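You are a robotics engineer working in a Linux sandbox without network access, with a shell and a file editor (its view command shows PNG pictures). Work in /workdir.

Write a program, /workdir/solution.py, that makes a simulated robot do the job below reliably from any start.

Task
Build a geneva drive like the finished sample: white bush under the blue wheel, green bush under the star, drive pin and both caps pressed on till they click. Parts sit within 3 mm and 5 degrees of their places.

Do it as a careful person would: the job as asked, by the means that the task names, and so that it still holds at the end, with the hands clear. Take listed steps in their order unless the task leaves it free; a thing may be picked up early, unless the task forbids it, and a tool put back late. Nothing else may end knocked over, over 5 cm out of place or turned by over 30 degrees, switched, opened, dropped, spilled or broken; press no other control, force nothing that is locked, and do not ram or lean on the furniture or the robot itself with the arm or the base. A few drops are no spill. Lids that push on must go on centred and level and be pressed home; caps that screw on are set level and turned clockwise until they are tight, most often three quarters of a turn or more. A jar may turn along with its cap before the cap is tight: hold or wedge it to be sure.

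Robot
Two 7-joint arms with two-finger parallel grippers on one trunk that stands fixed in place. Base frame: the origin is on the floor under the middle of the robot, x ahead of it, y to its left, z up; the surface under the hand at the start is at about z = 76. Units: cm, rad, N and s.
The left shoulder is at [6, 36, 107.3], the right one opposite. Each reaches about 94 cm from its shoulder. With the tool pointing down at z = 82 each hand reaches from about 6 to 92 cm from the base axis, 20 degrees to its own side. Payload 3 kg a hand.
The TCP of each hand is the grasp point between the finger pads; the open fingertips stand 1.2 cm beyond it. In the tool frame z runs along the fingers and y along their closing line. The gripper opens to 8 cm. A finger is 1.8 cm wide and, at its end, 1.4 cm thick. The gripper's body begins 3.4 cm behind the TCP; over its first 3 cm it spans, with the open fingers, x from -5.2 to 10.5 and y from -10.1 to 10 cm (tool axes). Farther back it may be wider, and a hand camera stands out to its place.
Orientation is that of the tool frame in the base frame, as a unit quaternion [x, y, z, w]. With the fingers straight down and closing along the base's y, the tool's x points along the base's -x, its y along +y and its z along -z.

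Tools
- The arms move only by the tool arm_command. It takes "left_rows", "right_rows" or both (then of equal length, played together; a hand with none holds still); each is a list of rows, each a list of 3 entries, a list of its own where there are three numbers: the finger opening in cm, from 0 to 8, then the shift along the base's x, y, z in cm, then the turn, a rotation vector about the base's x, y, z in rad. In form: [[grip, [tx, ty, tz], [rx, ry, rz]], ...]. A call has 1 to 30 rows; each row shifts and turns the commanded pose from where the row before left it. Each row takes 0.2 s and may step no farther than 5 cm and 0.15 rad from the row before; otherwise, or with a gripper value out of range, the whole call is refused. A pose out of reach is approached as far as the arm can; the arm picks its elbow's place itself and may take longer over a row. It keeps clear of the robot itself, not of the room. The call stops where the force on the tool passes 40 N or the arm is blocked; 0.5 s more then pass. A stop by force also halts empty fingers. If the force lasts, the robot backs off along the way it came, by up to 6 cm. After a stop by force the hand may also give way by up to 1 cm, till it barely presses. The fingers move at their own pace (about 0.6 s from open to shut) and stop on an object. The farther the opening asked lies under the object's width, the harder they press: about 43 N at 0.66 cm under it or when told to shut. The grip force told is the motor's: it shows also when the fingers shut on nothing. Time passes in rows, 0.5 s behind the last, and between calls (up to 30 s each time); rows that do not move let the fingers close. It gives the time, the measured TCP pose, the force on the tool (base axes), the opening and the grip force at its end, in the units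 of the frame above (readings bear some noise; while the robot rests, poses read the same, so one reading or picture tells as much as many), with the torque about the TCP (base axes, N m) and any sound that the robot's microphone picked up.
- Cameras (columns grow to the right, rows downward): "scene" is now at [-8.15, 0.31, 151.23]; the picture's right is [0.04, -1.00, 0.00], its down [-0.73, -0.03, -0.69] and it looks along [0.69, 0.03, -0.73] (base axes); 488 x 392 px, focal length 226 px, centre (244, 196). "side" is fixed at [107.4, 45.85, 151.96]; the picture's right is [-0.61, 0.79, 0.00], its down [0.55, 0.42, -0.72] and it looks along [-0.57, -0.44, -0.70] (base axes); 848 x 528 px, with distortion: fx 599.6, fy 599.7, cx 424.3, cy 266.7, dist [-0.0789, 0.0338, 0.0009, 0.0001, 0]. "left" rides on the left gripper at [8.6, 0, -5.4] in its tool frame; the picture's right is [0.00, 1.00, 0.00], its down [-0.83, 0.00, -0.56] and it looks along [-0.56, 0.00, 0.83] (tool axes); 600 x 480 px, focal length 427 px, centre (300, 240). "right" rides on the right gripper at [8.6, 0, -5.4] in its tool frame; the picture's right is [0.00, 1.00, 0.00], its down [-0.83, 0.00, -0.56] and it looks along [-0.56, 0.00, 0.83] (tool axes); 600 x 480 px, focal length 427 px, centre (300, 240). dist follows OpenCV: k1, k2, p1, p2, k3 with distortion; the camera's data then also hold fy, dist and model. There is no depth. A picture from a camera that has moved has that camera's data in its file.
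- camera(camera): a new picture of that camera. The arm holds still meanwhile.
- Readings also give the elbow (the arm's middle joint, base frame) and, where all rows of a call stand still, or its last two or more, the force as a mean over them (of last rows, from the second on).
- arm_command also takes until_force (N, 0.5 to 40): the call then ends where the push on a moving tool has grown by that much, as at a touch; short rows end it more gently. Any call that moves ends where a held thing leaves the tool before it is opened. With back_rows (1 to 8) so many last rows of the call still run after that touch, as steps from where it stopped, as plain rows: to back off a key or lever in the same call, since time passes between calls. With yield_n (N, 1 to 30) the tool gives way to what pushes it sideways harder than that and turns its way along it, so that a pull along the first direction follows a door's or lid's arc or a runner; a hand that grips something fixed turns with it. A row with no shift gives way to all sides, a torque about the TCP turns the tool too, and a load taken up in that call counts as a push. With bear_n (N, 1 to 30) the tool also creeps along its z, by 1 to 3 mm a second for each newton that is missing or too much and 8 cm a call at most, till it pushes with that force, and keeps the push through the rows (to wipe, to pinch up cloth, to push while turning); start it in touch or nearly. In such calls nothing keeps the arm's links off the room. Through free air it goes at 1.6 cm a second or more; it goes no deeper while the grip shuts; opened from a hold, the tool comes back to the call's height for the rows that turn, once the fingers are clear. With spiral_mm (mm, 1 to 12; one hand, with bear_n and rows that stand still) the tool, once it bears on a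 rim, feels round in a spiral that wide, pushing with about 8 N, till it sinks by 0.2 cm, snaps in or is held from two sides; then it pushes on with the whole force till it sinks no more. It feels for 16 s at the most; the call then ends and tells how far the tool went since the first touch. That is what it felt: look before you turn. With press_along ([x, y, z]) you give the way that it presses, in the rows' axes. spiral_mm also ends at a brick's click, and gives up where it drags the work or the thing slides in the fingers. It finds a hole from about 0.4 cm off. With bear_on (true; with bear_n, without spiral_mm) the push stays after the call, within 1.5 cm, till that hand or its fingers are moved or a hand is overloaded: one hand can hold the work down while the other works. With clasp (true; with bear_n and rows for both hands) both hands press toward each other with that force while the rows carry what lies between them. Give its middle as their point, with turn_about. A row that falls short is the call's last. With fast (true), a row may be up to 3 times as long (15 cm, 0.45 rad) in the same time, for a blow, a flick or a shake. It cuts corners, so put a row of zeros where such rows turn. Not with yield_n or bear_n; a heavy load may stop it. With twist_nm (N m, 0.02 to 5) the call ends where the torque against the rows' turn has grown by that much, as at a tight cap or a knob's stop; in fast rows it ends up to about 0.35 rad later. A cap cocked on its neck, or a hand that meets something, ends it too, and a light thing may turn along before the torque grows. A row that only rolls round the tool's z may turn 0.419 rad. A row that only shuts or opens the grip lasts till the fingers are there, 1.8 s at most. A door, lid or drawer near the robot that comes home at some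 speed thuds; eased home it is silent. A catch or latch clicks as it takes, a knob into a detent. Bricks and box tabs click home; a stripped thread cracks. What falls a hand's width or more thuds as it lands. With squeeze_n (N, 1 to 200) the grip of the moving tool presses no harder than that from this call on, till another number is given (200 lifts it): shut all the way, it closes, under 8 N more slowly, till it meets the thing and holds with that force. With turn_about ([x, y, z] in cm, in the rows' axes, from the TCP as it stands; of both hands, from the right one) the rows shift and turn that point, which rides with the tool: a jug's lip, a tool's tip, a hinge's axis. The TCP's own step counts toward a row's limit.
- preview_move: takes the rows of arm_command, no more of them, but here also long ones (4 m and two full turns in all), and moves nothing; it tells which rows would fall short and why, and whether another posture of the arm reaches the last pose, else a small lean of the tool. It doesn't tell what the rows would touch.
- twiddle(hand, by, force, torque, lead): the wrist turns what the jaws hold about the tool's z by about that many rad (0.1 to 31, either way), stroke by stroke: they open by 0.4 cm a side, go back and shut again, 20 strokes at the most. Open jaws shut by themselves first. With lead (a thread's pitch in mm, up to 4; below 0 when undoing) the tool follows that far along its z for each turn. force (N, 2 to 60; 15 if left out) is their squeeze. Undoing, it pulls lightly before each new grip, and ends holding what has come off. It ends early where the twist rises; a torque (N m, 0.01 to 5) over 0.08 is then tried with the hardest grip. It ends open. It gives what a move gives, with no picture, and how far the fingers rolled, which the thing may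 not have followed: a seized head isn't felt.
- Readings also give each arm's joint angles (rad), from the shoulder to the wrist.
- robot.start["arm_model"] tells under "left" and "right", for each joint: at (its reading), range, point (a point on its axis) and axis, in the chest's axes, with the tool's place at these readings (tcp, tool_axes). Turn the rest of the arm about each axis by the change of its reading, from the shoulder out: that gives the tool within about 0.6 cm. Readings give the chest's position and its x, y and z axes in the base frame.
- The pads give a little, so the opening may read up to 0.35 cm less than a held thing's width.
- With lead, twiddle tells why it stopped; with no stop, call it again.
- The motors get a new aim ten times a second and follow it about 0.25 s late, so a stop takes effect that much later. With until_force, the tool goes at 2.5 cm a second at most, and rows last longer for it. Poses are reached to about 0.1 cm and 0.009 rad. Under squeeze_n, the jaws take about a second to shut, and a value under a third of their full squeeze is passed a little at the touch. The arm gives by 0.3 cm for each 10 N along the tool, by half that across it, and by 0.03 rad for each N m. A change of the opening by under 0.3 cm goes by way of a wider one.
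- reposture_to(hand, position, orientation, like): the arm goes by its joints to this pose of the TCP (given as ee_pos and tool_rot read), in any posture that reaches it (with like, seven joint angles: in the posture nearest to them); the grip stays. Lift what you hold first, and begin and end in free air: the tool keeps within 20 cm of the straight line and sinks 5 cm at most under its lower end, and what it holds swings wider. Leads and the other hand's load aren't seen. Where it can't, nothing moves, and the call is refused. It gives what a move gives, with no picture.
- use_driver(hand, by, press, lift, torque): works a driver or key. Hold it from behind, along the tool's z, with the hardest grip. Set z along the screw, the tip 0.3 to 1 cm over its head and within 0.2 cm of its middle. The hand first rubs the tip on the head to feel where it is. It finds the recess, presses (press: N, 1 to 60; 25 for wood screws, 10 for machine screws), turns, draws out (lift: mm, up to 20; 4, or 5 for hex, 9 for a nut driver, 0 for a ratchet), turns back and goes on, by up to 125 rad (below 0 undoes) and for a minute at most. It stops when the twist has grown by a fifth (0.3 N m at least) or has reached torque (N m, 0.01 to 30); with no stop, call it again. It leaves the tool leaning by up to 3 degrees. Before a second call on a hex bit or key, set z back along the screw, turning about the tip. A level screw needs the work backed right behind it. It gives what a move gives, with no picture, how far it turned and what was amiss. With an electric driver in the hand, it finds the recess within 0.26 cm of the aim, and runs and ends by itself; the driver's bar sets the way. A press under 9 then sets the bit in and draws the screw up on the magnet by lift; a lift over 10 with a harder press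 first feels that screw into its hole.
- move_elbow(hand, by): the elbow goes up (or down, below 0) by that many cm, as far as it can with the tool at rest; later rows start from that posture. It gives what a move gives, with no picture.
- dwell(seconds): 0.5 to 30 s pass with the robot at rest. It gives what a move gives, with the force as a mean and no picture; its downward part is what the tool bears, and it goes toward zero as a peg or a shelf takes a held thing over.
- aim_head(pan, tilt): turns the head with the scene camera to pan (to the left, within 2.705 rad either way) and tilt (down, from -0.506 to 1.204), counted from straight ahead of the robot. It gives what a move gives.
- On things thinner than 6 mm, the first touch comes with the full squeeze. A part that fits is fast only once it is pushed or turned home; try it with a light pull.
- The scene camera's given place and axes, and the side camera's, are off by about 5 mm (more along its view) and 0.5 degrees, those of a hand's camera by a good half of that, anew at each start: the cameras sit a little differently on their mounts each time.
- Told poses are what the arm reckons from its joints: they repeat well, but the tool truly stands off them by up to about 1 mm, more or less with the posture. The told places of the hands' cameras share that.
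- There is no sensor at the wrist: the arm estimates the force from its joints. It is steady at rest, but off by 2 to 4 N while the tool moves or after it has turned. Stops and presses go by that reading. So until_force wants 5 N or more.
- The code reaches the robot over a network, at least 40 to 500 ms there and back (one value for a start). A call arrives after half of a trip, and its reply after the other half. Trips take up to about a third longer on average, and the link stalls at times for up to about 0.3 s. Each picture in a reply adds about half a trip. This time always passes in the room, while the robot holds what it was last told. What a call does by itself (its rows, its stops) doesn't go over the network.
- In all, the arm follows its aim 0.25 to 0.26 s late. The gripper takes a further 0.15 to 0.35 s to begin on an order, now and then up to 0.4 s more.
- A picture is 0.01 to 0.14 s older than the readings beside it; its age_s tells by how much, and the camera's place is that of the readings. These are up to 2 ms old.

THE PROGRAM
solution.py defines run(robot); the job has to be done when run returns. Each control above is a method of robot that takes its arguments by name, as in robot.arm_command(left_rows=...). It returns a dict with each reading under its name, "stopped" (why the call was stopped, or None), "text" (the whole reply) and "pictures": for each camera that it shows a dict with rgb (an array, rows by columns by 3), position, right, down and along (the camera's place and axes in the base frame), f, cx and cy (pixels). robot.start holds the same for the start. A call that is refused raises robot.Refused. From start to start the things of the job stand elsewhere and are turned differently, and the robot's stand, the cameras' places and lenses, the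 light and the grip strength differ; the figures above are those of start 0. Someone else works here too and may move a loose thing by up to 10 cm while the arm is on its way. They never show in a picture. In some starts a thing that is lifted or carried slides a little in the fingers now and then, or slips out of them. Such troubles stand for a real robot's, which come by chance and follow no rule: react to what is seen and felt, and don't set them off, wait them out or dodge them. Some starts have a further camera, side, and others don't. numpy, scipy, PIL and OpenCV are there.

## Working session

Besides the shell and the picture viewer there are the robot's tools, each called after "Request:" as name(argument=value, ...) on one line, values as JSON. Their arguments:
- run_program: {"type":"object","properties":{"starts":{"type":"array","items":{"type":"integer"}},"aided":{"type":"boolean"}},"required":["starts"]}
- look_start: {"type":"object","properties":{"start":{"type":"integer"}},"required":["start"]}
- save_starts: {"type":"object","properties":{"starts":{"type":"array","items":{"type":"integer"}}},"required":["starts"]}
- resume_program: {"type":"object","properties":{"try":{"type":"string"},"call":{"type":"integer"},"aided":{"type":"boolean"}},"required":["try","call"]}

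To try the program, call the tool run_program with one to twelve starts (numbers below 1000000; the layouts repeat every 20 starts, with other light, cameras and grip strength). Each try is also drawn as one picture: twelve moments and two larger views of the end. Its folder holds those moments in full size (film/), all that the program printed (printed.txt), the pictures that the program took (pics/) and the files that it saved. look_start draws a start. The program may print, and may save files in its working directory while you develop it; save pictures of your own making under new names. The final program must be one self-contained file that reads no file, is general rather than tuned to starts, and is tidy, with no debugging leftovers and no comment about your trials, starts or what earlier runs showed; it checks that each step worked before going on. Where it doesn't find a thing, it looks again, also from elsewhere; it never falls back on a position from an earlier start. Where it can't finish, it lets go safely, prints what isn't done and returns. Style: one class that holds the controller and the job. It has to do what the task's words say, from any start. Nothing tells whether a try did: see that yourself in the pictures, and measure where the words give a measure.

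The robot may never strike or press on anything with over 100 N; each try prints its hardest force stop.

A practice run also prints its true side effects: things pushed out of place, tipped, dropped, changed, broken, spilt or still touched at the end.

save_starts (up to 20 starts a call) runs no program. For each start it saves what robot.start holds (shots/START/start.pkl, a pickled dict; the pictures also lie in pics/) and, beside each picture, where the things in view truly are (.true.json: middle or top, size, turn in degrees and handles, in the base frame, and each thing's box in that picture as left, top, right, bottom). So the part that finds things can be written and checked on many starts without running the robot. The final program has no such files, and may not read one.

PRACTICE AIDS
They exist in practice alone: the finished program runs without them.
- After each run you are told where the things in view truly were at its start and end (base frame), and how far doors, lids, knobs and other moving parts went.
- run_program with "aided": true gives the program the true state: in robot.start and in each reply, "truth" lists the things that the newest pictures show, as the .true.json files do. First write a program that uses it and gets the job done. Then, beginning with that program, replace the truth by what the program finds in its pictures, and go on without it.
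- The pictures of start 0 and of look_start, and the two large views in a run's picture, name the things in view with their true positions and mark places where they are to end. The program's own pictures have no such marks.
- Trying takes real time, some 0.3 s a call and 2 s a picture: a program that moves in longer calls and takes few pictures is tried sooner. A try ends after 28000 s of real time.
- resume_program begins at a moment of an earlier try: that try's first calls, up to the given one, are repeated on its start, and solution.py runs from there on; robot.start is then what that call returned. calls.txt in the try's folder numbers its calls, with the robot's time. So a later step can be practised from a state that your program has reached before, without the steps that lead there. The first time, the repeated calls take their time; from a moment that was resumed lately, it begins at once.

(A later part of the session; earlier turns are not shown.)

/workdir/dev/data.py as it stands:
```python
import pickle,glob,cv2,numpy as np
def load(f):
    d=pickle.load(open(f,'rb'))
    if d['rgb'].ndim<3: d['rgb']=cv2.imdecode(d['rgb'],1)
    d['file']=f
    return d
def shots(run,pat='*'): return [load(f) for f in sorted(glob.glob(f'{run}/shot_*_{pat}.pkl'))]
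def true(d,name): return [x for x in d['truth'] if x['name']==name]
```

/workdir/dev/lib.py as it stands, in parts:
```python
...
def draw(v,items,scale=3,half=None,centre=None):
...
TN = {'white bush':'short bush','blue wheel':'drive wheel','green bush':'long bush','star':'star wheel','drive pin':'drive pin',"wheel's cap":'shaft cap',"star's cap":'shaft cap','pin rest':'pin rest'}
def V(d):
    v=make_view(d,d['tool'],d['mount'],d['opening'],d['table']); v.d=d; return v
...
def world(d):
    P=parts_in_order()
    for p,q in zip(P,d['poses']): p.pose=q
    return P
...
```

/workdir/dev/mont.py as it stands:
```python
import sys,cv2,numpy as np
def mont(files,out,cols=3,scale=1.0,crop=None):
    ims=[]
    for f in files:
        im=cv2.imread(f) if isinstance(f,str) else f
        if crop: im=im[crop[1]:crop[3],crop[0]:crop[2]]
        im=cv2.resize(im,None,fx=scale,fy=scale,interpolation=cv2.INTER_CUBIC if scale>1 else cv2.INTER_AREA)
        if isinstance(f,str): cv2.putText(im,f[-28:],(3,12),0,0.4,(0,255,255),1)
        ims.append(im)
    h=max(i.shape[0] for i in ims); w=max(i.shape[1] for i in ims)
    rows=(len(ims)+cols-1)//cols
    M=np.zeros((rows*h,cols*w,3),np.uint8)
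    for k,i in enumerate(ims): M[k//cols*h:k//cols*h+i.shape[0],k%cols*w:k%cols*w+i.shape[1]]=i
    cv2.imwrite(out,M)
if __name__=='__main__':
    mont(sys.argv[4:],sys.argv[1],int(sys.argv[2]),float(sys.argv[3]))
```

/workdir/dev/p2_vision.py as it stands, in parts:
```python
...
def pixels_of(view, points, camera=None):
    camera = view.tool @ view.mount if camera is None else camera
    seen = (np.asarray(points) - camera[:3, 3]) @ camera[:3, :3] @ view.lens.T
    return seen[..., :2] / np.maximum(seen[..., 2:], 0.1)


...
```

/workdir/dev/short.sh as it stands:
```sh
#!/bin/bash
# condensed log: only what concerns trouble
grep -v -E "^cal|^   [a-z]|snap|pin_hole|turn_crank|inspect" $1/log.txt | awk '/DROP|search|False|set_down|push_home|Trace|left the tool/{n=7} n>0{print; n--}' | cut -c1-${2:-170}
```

```bash
cd /workdir/dev; cat > t9.py <<'E'
from lib import *
ims=[]
for run,ns,k in (('008_start16',(225,227,229),5),('008_start16',(298,300,302),5),('008_start16',(317,319,321),5),('008_start10',(49,51,53),0)):
    S=[load(glob.glob('../runs/%s/shot_%03d_*'%(run,n))[0]) for n in ns]; P=world(S[0]); 
    for d in S:
        v=V(d); T=true(d,TN[P[k].name]); c=min((pixels_of(v,np.array(x['centre'])) for x in T),key=lambda u:norm(u-[300,240]))
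        ims.append(draw(v,[],3,180,c) if 0 else cv2.resize(cv2.getRectSubPix(d['rgb'][...,::-1].copy(),(150,150),tuple(map(float,c))),None,fx=2,fy=2,interpolation=cv2.INTER_CUBIC))
mont(ims,'m.png',6,0.8)
E
python t9.py; cd ../runs;  for s in 12 13 14; do echo == $s; ../dev/short.sh 008_start$s 150 | grep -v -E "insert True|check_hold True"; done
```

```text
== 12
DROP star #89 [ 56.33 -12.66  87.02]
 #100 t203 r search  [ 58.5  -21.54  77.49] t15 y-3.8 err [0.   0.02 0.01] tt14 yerr 0.2 L [0.88, 0.88]
plan star 1.9s ['r 0.6 lean 0.00 drop 0', 'r 0.6 lean 0.20 drop 0']
 #107 t219 r pick True [ 58.39 -21.58  77.49] t15 y-3.5 err [-0.11 -0.02  0.01] tt15 yerr 0.5 hold [0.02 0.02 0.72] w 2.13 f 22 L [0.0, 0.86]
 #115 t231 r find_on_seat 0.02 [ 55.81 -10.53  80.08] t0 y-0.3 err [ 0.01 -0.03  0.03] tt0 yerr -0.3 off [-0. -0. -0.] L [0.87]
plan drive pin 1.3s ['r 0.3 lean 0.00 drop 0', 'l 0.4 lean 0.00 drop 0']
DROP wheel's cap #140 [45.67 -3.57 86.25]
 #152 t308 r search  [44.1  -8.59 77.49] t180 y9.4 err [0.   0.01 0.06] tt180 L [0.88, 0.81]
plan wheel's cap 1.0s []
plan wheel's cap 0.3s []
plan wheel's cap 0.9s []
plan wheel's cap 0.2s ['l 5.7 lean 0.80 drop 0']
plan wheel's cap 1.7s ['l 5.9 lean 2.40 drop 0.3', 'r 6.0 lean 2.70 drop 0.6']
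 #161 t333 l pick True [44.06 -8.54 77.49] t180 y-179.7 err [-0.04  0.06  0.06] tt180 hold [ 0.05 -0.01  1.29] w 1.69 f 22 L [0.07, 0.98]
 #173 t362 l search  [37.22  1.33 76.9 ] t90 y15.9 err [ 0.03  0.1  -0.  ] tt90 L [0.63, 0.76]
 #173 t362 l set_down  [37.22  1.33 76.9 ] t90 y15.9 err [ 0.03  0.1  -0.  ] tt90 L []
plan wheel's cap 0.3s ['l 5.9 lean 0.80 drop 0']
 #180 t375 l pick True [37.31  1.28 76.9 ] t90 y15.3 err [ 0.01  0.05 -0.2 ] tt90 hold [0.   0.04 1.28] w 1.71 f 22 L [0.11, 0.79]
 #188 t388 l find_on_seat 0.05 [55.78 -3.54 82.02] t0 y-0.2 err [-0.02 -0.04 -0.15] tt0 off [-0.   -0.   -0.05] L [0.77]
plan star's cap 1.3s ['r 3.6 lean 0.00 drop 0', 'l 3.8 lean 0.00 drop 0']
DROP star's cap #198 [ 55.83 -10.51  85.68]
 #209 t437 r search  [54.42 -7.3  80.85] t0 y4.6 err [-0.08 -0.   -0.02] tt0 L [0.7, 0.83]
plan star's cap 1.4s ['r 4.1 lean 0.00 drop 0', 'l 4.1 lean 0.00 drop 0']
 #216 t450 r pick True [54.46 -7.3  80.85] t0 y4.6 err [-0.04  0.   -0.02] tt0 hold [-0.04 -0.01  0.67] w 1.73 f 22 L [0.24, 0.85]
 #224 t461 r find_on_seat 0.04 [ 55.81 -10.53  82.06] t0 y-0.0 err [ 0.01 -0.03 -0.11] tt0 off [-0.   -0.   -0.03] L [0.84]
 #232 t480 r follow_board  [55.03 -7.99 78.03] t0 y-0.1 L []
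== 13
DROP white bush #43 [70.72  1.42 86.05]
 #54 t129 r search  [67.23 -6.69 77.97] t0 y-1.7 err [-0.07  0.01 -0.13] tt0 L [0.82, 0.82]
plan white bush 2.7s ['l 4.1 lean 0.00 drop 0.6', 'r 4.2 lean 0.00 drop 0.6']
    #62 152.8 {} [67.32, -6.88, 79.41] F [0.0, -2.0, 1.8] w 2.84  row 1 (left hand): the force on the tool passed its limit at 40 
 #72 t177 l search  [67.4  -6.85 78.1 ] t0 y116.4 err [ 0.   -0.05  0.  ] tt0 L [0.84, 0.83]
 #72 t177 l pick False [67.4  -6.85 78.1 ] t0 y116.4 err [ 0.   -0.05  0.  ] tt0 L []
plan white bush 2.5s ['l 4.1 lean 0.00 drop 0.6', 'r 4.2 lean 0.00 drop 0.6']
 #79 t191 l pick True [67.39 -6.87 78.1 ] t0 y116.5 err [-0.01 -0.07  0.  ] tt0 hold [-0.03 -0.01  0.72] w 2.12 f 29 L [0.17, 0.79]
 #87 t204 l find_on_seat 0.02 [70.85  1.42 78.16] t0 y0.0 err [ 0.05 -0.08  0.06] tt0 off [0.   0.01 0.01] L [0.56]
plan blue wheel 0.5s ['r 0.6 lean 0.00 drop 0', 'r 1.0 lean 0.10 drop 0']
 #91 t217 r pick False [ 59.56 -26.02  75.96] t0 y-171.1 err [-0.14 -0.02 -0.09] tt0 yerr -0.1 L [0.0, 0.89]
plan blue wheel 0.6s ['r 0.6 lean 0.00 drop 0', 'r 1.0 lean 0.10 drop 0']
 #98 t228 r pick True [ 59.58 -26.05  75.96] t0 y-171.2 err [-0.02 -0.05 -0.09] tt0 yerr -0.2 hold [-0.01 -0.    0.82] w 1.54 f 30 L [0.0, 0.9]
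DROP blue wheel #99 [70.79  1.55 87.58]
 #110 t258 r search  [69.49 -1.1  80.78] t39 y96.1 err [-0.1   0.03 -0.09] tt39 yerr -5.9 L [0.85, 0.85]
plan blue wheel 0.8s ['l 1.9 lean 0.20 drop 0', 'l 1.9 lean 0.30 drop 0']
 #119 t282 l pick True [69.43 -1.14 80.78] t39 y95.2 err [-0.07 -0.09 -0.08] tt39 yerr -6.8 hold [ 0.03 -0.07  1.  ] w 1.57 f 29 L [0.25, 0.68]
 #127 t294 l find_on_seat 0.04 [70.85  1.42 79.12] t0 y90.2 err [ 0.05 -0.08  0.07] tt0 yerr 0.2 off [-0.    0.01 -0.04] L [0.79]
plan green bush 2.2s ['l 1.4 lean 0.00 drop 0.6', 'l 2.0 lean 0.10 drop 0.6']
DROP green bush #135 [69.55  3.17 86.83]
 #146 t334 l search  [68.43 11.67 76.1 ] t0 y4.7 err [ 0.03 -0.03  0.1 ] tt0 L [0.87, 0.87]
plan green bush 2.8s ['l 1.4 lean 0.00 drop 0.6', 'l 1.6 lean 0.10 drop 0.6']
 #153 t350 l pick True [68.31 11.67 76.1 ] t0 y4.6 err [ 0.01 -0.03  0.1 ] tt0 hold [ 0.03 -0.01  0.67] w 2.12 f 29 L [0.11, 0.82]
    #158 357.6 {'until_force': 11} [70.88, -5.63, 84.65] F [0.7, -0.5, 0.4] w 2.12  row 5 (left hand): the force on the tool changed by as much as w
 #162 t364 l find_on_seat 0.01 [70.84 -5.59 78.14] t0 y0.0 err [ 0.04 -0.09  0.04] tt0 off [-0.   -0.   -0.01] L [0.67]
DROP star #171 [ 73.49 -18.52  87.03]
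 #182 t412 r search  [ 74.9  -24.79  75.97] t0 y3.9 err [-0.    0.01 -0.08] tt0 yerr -0.1 L [0.87, 0.87]
plan star 1.6s ['r 0.1 lean 0.00 drop 0', 'r 0.5 lean 0.10 drop 0']
 #189 t427 r pick True [ 74.92 -24.87  75.97] t0 y4.0 err [-0.08  0.02 -0.08] tt0 yerr -0.0 hold [ 0.01 -0.    0.61] w 2.12 f 30 L [0.17, 0.9]
 #197 t439 r find_on_seat 0.06 [70.78 -5.54 80.04] t0 y-0.1 err [-0.12  0.06 -0.01] tt0 yerr -0.1 off [ 0.01 -0.01  0.01] L [0.83]
plan drive pin 1.2s ['l 0.6 lean 0.00 drop 0', 'l 0.8 lean 0.10 drop 0']
== 14
DROP white bush #44 [60.84  6.54 86.17]
 #55 t140 r search  [55.3  11.37 79.13] t90 y8.5 err [-0.04  0.04 -0.07] tt90 L [0.0, 0.0]
plan white bush 0.4s ['l 5.8 lean 0.60 drop 0.6', 'l 6.5 lean 0.50 drop 0.6']
plan white bush 0.1s []
 #64 t170 l pick True [55.31 11.41 79.14] t90 y8.7 err [-0.03  0.08 -0.06] tt90 hold [ 0.   -0.01  1.36] w 2.08 f 22 L [0.03, 0.78]
 #72 t185 l find_on_seat 0.05 [60.74  6.45 77.99] t0 y-0.1 err [-0.06 -0.05 -0.11] tt180 off [-0.    0.   -0.05] L [0.69]
DROP blue wheel #80 [43.4   1.59 88.05]
 #91 t227 l search  [40.32  0.66 75.99] t0 y-13.1 err [-0.08  0.06 -0.06] tt0 yerr -0.1 L [0.88, 0.88]
plan blue wheel 0.9s ['l 0.5 lean 0.00 drop 0', 'r 0.6 lean 0.00 drop 0']
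 #98 t244 l pick True [40.3   0.69 75.98] t0 y-13.4 err [-0.1   0.09 -0.07] tt0 yerr -0.4 hold [0.02 0.   0.9 ] w 1.56 f 22 L [0.02, 0.85]
 #106 t260 l find_on_seat 0.06 [60.74  6.46 78.99] t0 y90.3 err [-0.06 -0.04 -0.06] tt0 yerr 0.3 off [-0.    0.01 -0.05] L [0.8]
plan green bush 3.0s ['l 0.9 lean 0.00 drop 0.6', 'l 1.3 lean 0.10 drop 0.6']
DROP green bush #114 [60.63  3.86 86.72]
 #125 t305 l search  [56.31 21.15 75.99] t0 y0.8 err [-0.09 -0.05 -0.01] tt0 L [0.9, 0.91]
plan green bush 3.4s ['l 0.9 lean 0.00 drop 0.6', 'r 1.3 lean 0.00 drop 0.6']
 #132 t323 l pick True [56.25 21.28 75.99] t0 y0.7 err [-0.15  0.08 -0.01] tt0 hold [0.1  0.01 0.72] w 2.08 f 22 L [0.45, 0.87]
 #140 t338 l find_on_seat 0.06 [60.74 -0.55 78.2 ] t0 y-0.1 err [-0.16  0.15  0.1 ] tt0 off [0.01 0.   0.16] L [0.67]
plan star 1.4s ['r 0.2 lean 0.00 drop 0', 'r 0.6 lean 0.10 drop 0']
DROP drive pin #165 [57.32 15.02 88.31]
 #177 t424 l search  [53.28 21.25 76.83] t90 y23.6 err [-0.03  0.1  -0.07] tt90 L [0.33, 0.46]
plan drive pin 0.6s []
plan drive pin 0.0s []
plan drive pin 0.6s []
plan drive pin 0.8s ['l 5.5 lean 0.90 drop 0', 'l 5.9 lean 0.80 drop 0']
plan drive pin 0.6s []
plan drive pin 0.8s ['l 6.2 lean 1.20 drop 0', 'r 6.4 lean 0.80 drop 0']
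 #198 t488 r search  [41.9   3.29 76.87] t90 y2.1 err [-0.01 -0.    0.07] tt90 L [0.47, 0.4]
 #198 t488 r set_down  [41.9   3.29 76.87] t90 y2.1 err [-0.01 -0.    0.07] tt90 L []
plan drive pin 0.8s ['l 5.5 lean 0.90 drop 0', 'l 5.9 lean 0.80 drop 0']
 #207 t512 l pick True [41.9   3.42 76.87] t90 y2.3 err [-0.    0.12  0.07] tt90 hold [0.01 0.03 1.04] w 1.59 f 22 L [0.01, 0.66]
    #212 522.7 {'until_force': 16} [60.07, 10.83, 83.78] F [-1.1, 3.3, 4.9] w 1.59  row 7 (left hand): the force on the tool changed by as much as w
    #213 524.5 {'until_force': 19} [59.98, 10.79, 83.77] F [0.8, -0.4, 1.6] w 1.59  row 5 (left hand): the force on the tool changed by as much as w
    #214 526.2 {'until_force': 19} [60.06, 10.77, 83.76] F [-1.6, 1.9, 5.6] w 1.59  row 5 (left hand): the force on the tool changed by as much as w
 #216 t543 l insert False off [0.03 0.07 0.43] L []
    #221 551.6 {'until_force': 16} [60.18, 10.85, 83.56] F [0.8, 1.1, 3.2] w 1.59  row 8 (left hand): the force on the tool changed by as much as w
    #222 553.4 {'until_force': 19} [60.24, 10.84, 83.48] F [-0.4, 0.2, 2.2] w 1.61  row 5 (left hand): the force on the tool changed by as much as w
    #223 555.2 {'until_force': 19} [60.18, 10.9, 83.34] F [1.6, 0.2, 2.8] w 1.61  row 5 (left hand): the force on the tool changed by as much as w
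 #225 t558 l check_hold False [60.15 10.55 77.93] t1 y0.1 err [-0.05 -0.58 -0.27] tt25 hold [-0.11  0.03  0.95] L [0.31, 0.0]
 #228 t563 l find_on_seat inf [60.12 10.   79.84] t0 y-0.1 err [-0.08 -1.3   1.74] tt18 off [0.   0.   0.65] L [0.02]
 #236 t584 l follow_board  [60.05  2.05 77.99] t0 y0.1 L []
 #236 t584 l find_on_seat inf [60.22 10.11 79.5 ] t0 y0.1 err [ 0.02 -1.19  1.4 ] tt18 off [0.   0.   0.31] L [-0.1]
 #245 t609 l search  [60.16 11.93 78.1 ] t17 y-0.2 err [-0.05 -0.03 -0.1 ] tt18 L [0.45, 0.29]
plan drive pin 2.4s ['r 0.9 lean 0.30 drop 0', 'l 1.0 lean 0.30 drop 0']
 #254 t634 r pick True [60.08 11.89 78.1 ] t17 y0.0 err [ 0.01 -0.07 -0.1 ] tt18 hold [-0.1  0.   0.4] w 1.61 f 22 L [0.38, 0.82]
    #259 643.7 {'until_force': 16} [61.67, 10.09, 83.52] F [0.0, -1.3, 2.0] w 1.61  row 8 (right hand): the force on the tool changed by as much as 
    #260 645.6 {'until_force': 19} [61.63, 10.12, 83.51] F [0.5, -0.3, 2.5] w 1.61  row 6 (right hand): the force on the tool changed by as much as 
    #261 647.6 {'until_force': 19} [61.64, 10.11, 83.5] F [-0.5, 0.1, 2.8] w 1.61  row 6 (right hand): the force on the tool changed by as much as 
```

View /workdir/dev/m.png

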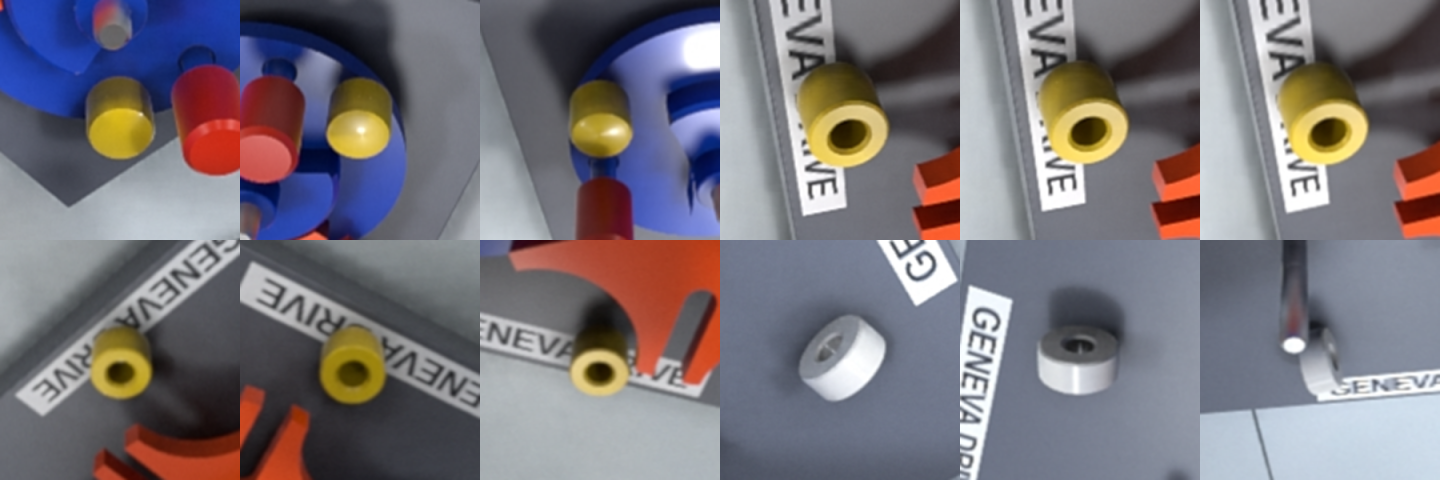

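```bash
cd /workdir/runs; sed -n '1,3p' 008_start16/calls.txt | cut -c1-300; grep -E "^ *(26[7-9]|27[0-9]|28[0-6]) " 008_start16/calls.txt | cut -c1-330; grep preview 008_start16/log.txt | cut -c1-260 | head -5; cd ../dev; python - <<'E'
import pickle,glob,numpy as np
f=sorted(glob.glob('../shots/*/start.pkl'))[0]; s=pickle.load(open(f,'rb'))
m=s['arm_model']
for h in ('left','right'):
    print(h)
    for k,v in m[h].items():
        if k=='joints':
            for j in v: print('  ',j)
        else: print(k,v)
print(s.keys())
E
```

```text
1 4.5 s arm_command
2 9.0 s arm_command
3 9.3 s camera
267 670.4 s arm_command
268 670.7 s preview_move
269 678.3 s arm_command
270 679.8 s arm_command
271 680.1 s camera
272 681.7 s arm_command
273 683.8 s arm_command
274 685.4 s arm_command
275 685.7 s camera
276 690.0 s arm_command
277 690.3 s camera
278 691.5 s arm_command
279 692.5 s arm_command
280 693.9 s arm_command
281 695.2 s arm_command
282 710.1 s arm_command
283 710.3 s camera
284 712.3 s arm_command
285 714.7 s arm_command
286 714.9 s camera
    preview left hand would fall short: row 1, 2, 3, 4, 5, 6, 7, 8, 9, 10, 11, 12, 13, 14, 15, 16, 17, 18, 19, 20, 21, 22, 23 (row 1: joint 3, 6 at its end (1 is at the shoulder); short by 0.3 cm and 0.07 rad; an
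    preview right hand would fall short: row 8, 9, 10, 11, 15, 16, 17, 18, 19, 20, 21, 22, 23 (row 8: the arm would meet the other arm; short by 1.7 cm and 0.0 rad; no clear posture reaches the last pose from her
    preview left hand would fall short: row 1, 2, 3, 4, 5, 6, 7, 8, 9, 10, 11, 12, 13, 14, 15, 16, 17, 18, 19, 20, 21, 22, 23 (row 1: joint 3, 6 at its end (1 is at the shoulder); short by 0.6 cm and 0.087 rad; a
    preview right hand would fall short: row 8, 9, 10, 11, 14, 15, 16, 17, 18, 19, 20, 21, 22, 23 (row 8: the arm would meet the other arm; short by 1.5 cm and 0.0 rad; no clear posture reaches the last pose from
    preview right hand would fall short: row 7, 8, 9, 10, 11, 12, 13, 14, 16, 17, 18, 19, 20, 21, 22, 23, 24, 25 (row 7: the arm would meet the other arm; short by 0.7 cm and 0.0 rad; no clear posture reaches the
left
at [0.04154, -0.40561, 0.04503, 2.39529, 0.01937, 1.15227, 0.07505]
range [[-2.86234, 2.86234], [-1.72788, 1.72788], [-2.86234, 2.86234], [0.10472, 3.03687], [-2.86234, 2.86234], [-0.57596, 3.12414], [-3.64774, 2.07694]]
point [[6.0, 36.0, 0.0], [6.0, 36.0, 0.0], [-6.46, 36.52, 29.03], [1.09, 35.83, 32.29], [39.4, 32.79, 24.19], [39.4, 32.79, 24.19], [48.17, 32.13, 13.49]]
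axis [[0.0, 0.0, -1.0], [0.0414, 0.9991, 0.0], [0.3943, -0.0164, -0.9188], [0.0828, 0.9964, 0.0178], [-0.9109, 0.0684, 0.407], [0.0749, 0.9972, 0.0], [0.0005, -0.0001, 1.0]]
slides [False, False, False, False, False, False, False]
tcp [48.17, 32.13, 3.49]
tool_axes [[-1.0, 0.0, 0.0005], [0.0, 1.0, 0.0001], [-0.0005, 0.0001, -1.0]]
right
at [0.31154, 0.07627, 0.08692, 2.03331, -0.0075, 1.03236, 0.40282]
range [[-2.86234, 2.86234], [-1.72788, 1.72788], [-2.86234, 2.86234], [0.10472, 3.03687], [-2.86234, 2.86234], [-0.57596, 3.12414], [-3.64774, 2.07694]]
point [[6.0, -36.0, 0.0], [6.0, -36.0, 0.0], [8.29, -35.26, 31.51], [15.87, -32.07, 30.88], [50.13, -17.57, 18.28], [50.13, -17.57, 18.28], [58.23, -14.13, 7.58]]
axis [[0.0, 0.0, 1.0], [-0.3065, 0.9519, 0.0], [0.0725, 0.0233, 0.9971], [-0.3877, 0.9218, 0.0066], [0.7901, 0.3359, -0.5127], [-0.3912, 0.9203, 0.0002], [-0.0001, 0.0001, -1.0]]
slides [False, False, False, False, False, False, False]
tcp [58.23, -14.13, -2.42]
tool_axes [[-1.0, 0.0009, 0.0001], [0.0009, 1.0, 0.0001], [-0.0001, 0.0001, -1.0]]
dict_keys(['stopped', 'text', 't', 'left_ee_pos', 'left_tool_rot', 'left_ft_force', 'left_torque', 'left_gripper_width', 'left_gripper_force', 'left_joint angles', 'left_elbow', 'right_ee_pos', 'right_tool_rot', 'right_ft_force', 'right_torque', 'right_gripper_width', 'right_gripper_force', 'right_joint angles', 'right_elbow', 'chest position', 'chest axes', 'head pan, tilt', 'pictures', 'arm_model'])
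```

```bash
cd /workdir/runs; awk '/#207/{p=1} /#300/{p=0} p' 008_start14/log.txt | cut -c1-190 | head -42; cd ../dev; cat > t9.py <<'E'
from lib import *
ims=[]
for n in (207,209,218,254,256):
    d=load(glob.glob('../runs/008_start14/shot_%03d_*'%n)[0]); v=V(d); P=world(d)
    ims.append(cv2.resize(d['rgb'][90:450,120:480,::-1],None,fx=1.3,fy=1.3))
mont(ims,'m.png',3,1)
E
python t9.py
```

```text
 #207 t512 l pick True [41.9   3.42 76.87] t90 y2.3 err [-0.    0.12  0.07] tt90 hold [0.01 0.03 1.04] w 1.59 f 22 L [0.01, 0.66]
 #209 t518 l check_hold True [60.59 10.04 81.12] t0 y0.1 err [-0.01  0.13 -0.18] tt0 hold [0.06 0.03 1.08] L [0.54, 0.0]
 #209 t518 l pin_hole  [60.82  6.52 79.  ] t0 y103.7 err [-0.08 -0.08 -0.05] tt0 yerr 12.7 L []
    #212 522.7 {'until_force': 16} [60.07, 10.83, 83.78] F [-1.1, 3.3, 4.9] w 1.59  row 7 (left hand): the force on the tool changed by as much as w
    #213 524.5 {'until_force': 19} [59.98, 10.79, 83.77] F [0.8, -0.4, 1.6] w 1.59  row 5 (left hand): the force on the tool changed by as much as w
    #214 526.2 {'until_force': 19} [60.06, 10.77, 83.76] F [-1.6, 1.9, 5.6] w 1.59  row 5 (left hand): the force on the tool changed by as much as w
    #215 543.2 {'spiral_mm': 4, 'bear_n': 16, 'press_along': [0, 0, -1]} [60.01, 10.79, 83.53] F [1.0, -2.4, 9.3] w 1.59  
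      ['the left tool went since the first touch: [-0.02, 0.0, -0.23]']
 #216 t543 l check_hold True [60.02  9.99 79.62] t0 y-1.1 err [-0.08 -0.42 -0.08] tt16 hold [-0.1   0.03  0.95] L [0.46, 0.0]
 #216 t543 l insert False off [0.03 0.07 0.43] L []
 #218 t546 l check_hold True [60.03 10.12 80.98] t0 y1.0 err [ 0.03 -0.4  -0.12] tt17 hold [-0.11  0.03  0.95] L [0.5, 0.0]
 #218 t546 l pin_hole  [60.84  6.58 79.  ] t0 y101.9 err [-0.06 -0.02 -0.05] tt0 yerr 17.9 L []
    #221 551.6 {'until_force': 16} [60.18, 10.85, 83.56] F [0.8, 1.1, 3.2] w 1.59  row 8 (left hand): the force on the tool changed by as much as w
    #222 553.4 {'until_force': 19} [60.24, 10.84, 83.48] F [-0.4, 0.2, 2.2] w 1.61  row 5 (left hand): the force on the tool changed by as much as w
    #223 555.2 {'until_force': 19} [60.18, 10.9, 83.34] F [1.6, 0.2, 2.8] w 1.61  row 5 (left hand): the force on the tool changed by as much as w
 #225 t558 l check_hold False [60.15 10.55 77.93] t1 y0.1 err [-0.05 -0.58 -0.27] tt25 hold [-0.11  0.03  0.95] L [0.31, 0.0]
 #225 t558 l insert True off [ 0.03  0.55 -1.26] L []
 #228 t563 l find_on_seat inf [60.12 10.   79.84] t0 y-0.1 err [-0.08 -1.3   1.74] tt18 off [0.   0.   0.65] L [0.02]
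 #236 t584 l follow_board  [60.05  2.05 77.99] t0 y0.1 L []
 #236 t584 l find_on_seat inf [60.22 10.11 79.5 ] t0 y0.1 err [ 0.02 -1.19  1.4 ] tt18 off [0.   0.   0.31] L [-0.1]
 #245 t609 l search  [60.16 11.93 78.1 ] t17 y-0.2 err [-0.05 -0.03 -0.1 ] tt18 L [0.45, 0.29]
plan drive pin 2.4s ['r 0.9 lean 0.30 drop 0', 'l 1.0 lean 0.30 drop 0']
 #254 t634 r pick True [60.08 11.89 78.1 ] t17 y0.0 err [ 0.01 -0.07 -0.1 ] tt18 hold [-0.1  0.   0.4] w 1.61 f 22 L [0.38, 0.82]
 #256 t638 r check_hold True [60.26 10.09 81.17] t0 y-0.2 err [-0.04 -0.11 -0.13] tt1 hold [-0.1   0.    0.39] L [0.6, 0.6]
 #256 t638 r pin_hole  [60.94  6.55 78.99] t0 y80.0 err [ 0.04  0.05 -0.06] tt0 yerr -2.0 L []
    #259 643.7 {'until_force': 16} [61.67, 10.09, 83.52] F [0.0, -1.3, 2.0] w 1.61  row 8 (right hand): the force on the tool changed by as much as 
    #260 645.6 {'until_force': 19} [61.63, 10.12, 83.51] F [0.5, -0.3, 2.5] w 1.61  row 6 (right hand): the force on the tool changed by as much as 
    #261 647.6 {'until_force': 19} [61.64, 10.11, 83.5] F [-0.5, 0.1, 2.8] w 1.61  row 6 (right hand): the force on the tool changed by as much as 
    #262 651.5 {'spiral_mm': 4, 'bear_n': 16, 'press_along': [0, 0, -1]} [61.58, 9.98, 82.83] F [-0.3, 0.0, 4.3] w 1.61 snap row 16 (right hand): it sank and bears again, or is held from tw
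      ['the right tool went since the first touch: [-0.06, -0.1, -0.63]', 'heard: snap']
 #262 t652 r insert True off [-0.01 -0.06 -0.21] L []
 #264 t654 r turn_crank  [60.93  6.61 79.09] t0 y90.0 L []
 #267 t659 r find_on_seat 0.04 [60.92 10.11 78.96] t0 y0.1 err [ 0.02  0.11 -0.24] tt1 off [-0.   -0.   -0.27] L [0.87]
 #275 t681 r follow_board  [60.11  2.01 78.03] t0 y-0.1 L []
 #275 t681 r find_on_seat 0.04 [60.92 10.02 79.14] t0 y-0.1 err [ 0.02  0.02 -0.06] tt1 off [-0.    0.01 -0.1 ] L [0.78]
plan wheel's cap 1.3s ['l 3.1 lean 0.00 drop 0', 'r 3.1 lean 0.00 drop 0']
 #284 t703 l pick True [52.37 16.35 75.99] t0 y0.0 err [-0.13  0.15  0.02] tt0 hold [ 0.01 -0.01  0.57] w 1.74 f 22 L [0.0, 0.91]
 #286 t707 l check_hold True [60.87  6.37 84.29] t0 y-10.0 err [-0.13  0.07 -0.08] tt0 hold [ 0.01 -0.01  0.59] L [0.76, 0.8]
    #289 712.1 {'until_force': 16} [60.87, 6.61, 83.45] F [-1.6, 0.8, 0.6] w 1.74 snap row 9 (left hand): the force on the tool changed by as much as w
 #289 t712 l insert True off [0.02 0.17 0.01] L []
 #292 t716 l find_on_seat 0.12 [60.84  6.45 81.87] t0 y-0.1 err [-0.06 -0.05 -0.3 ] tt0 off [ 0.    0.   -0.19] L [0.64]
plan star's cap 1.2s ['r 3.9 lean 0.00 drop 0', 'r 4.1 lean 0.10 drop 0']
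```

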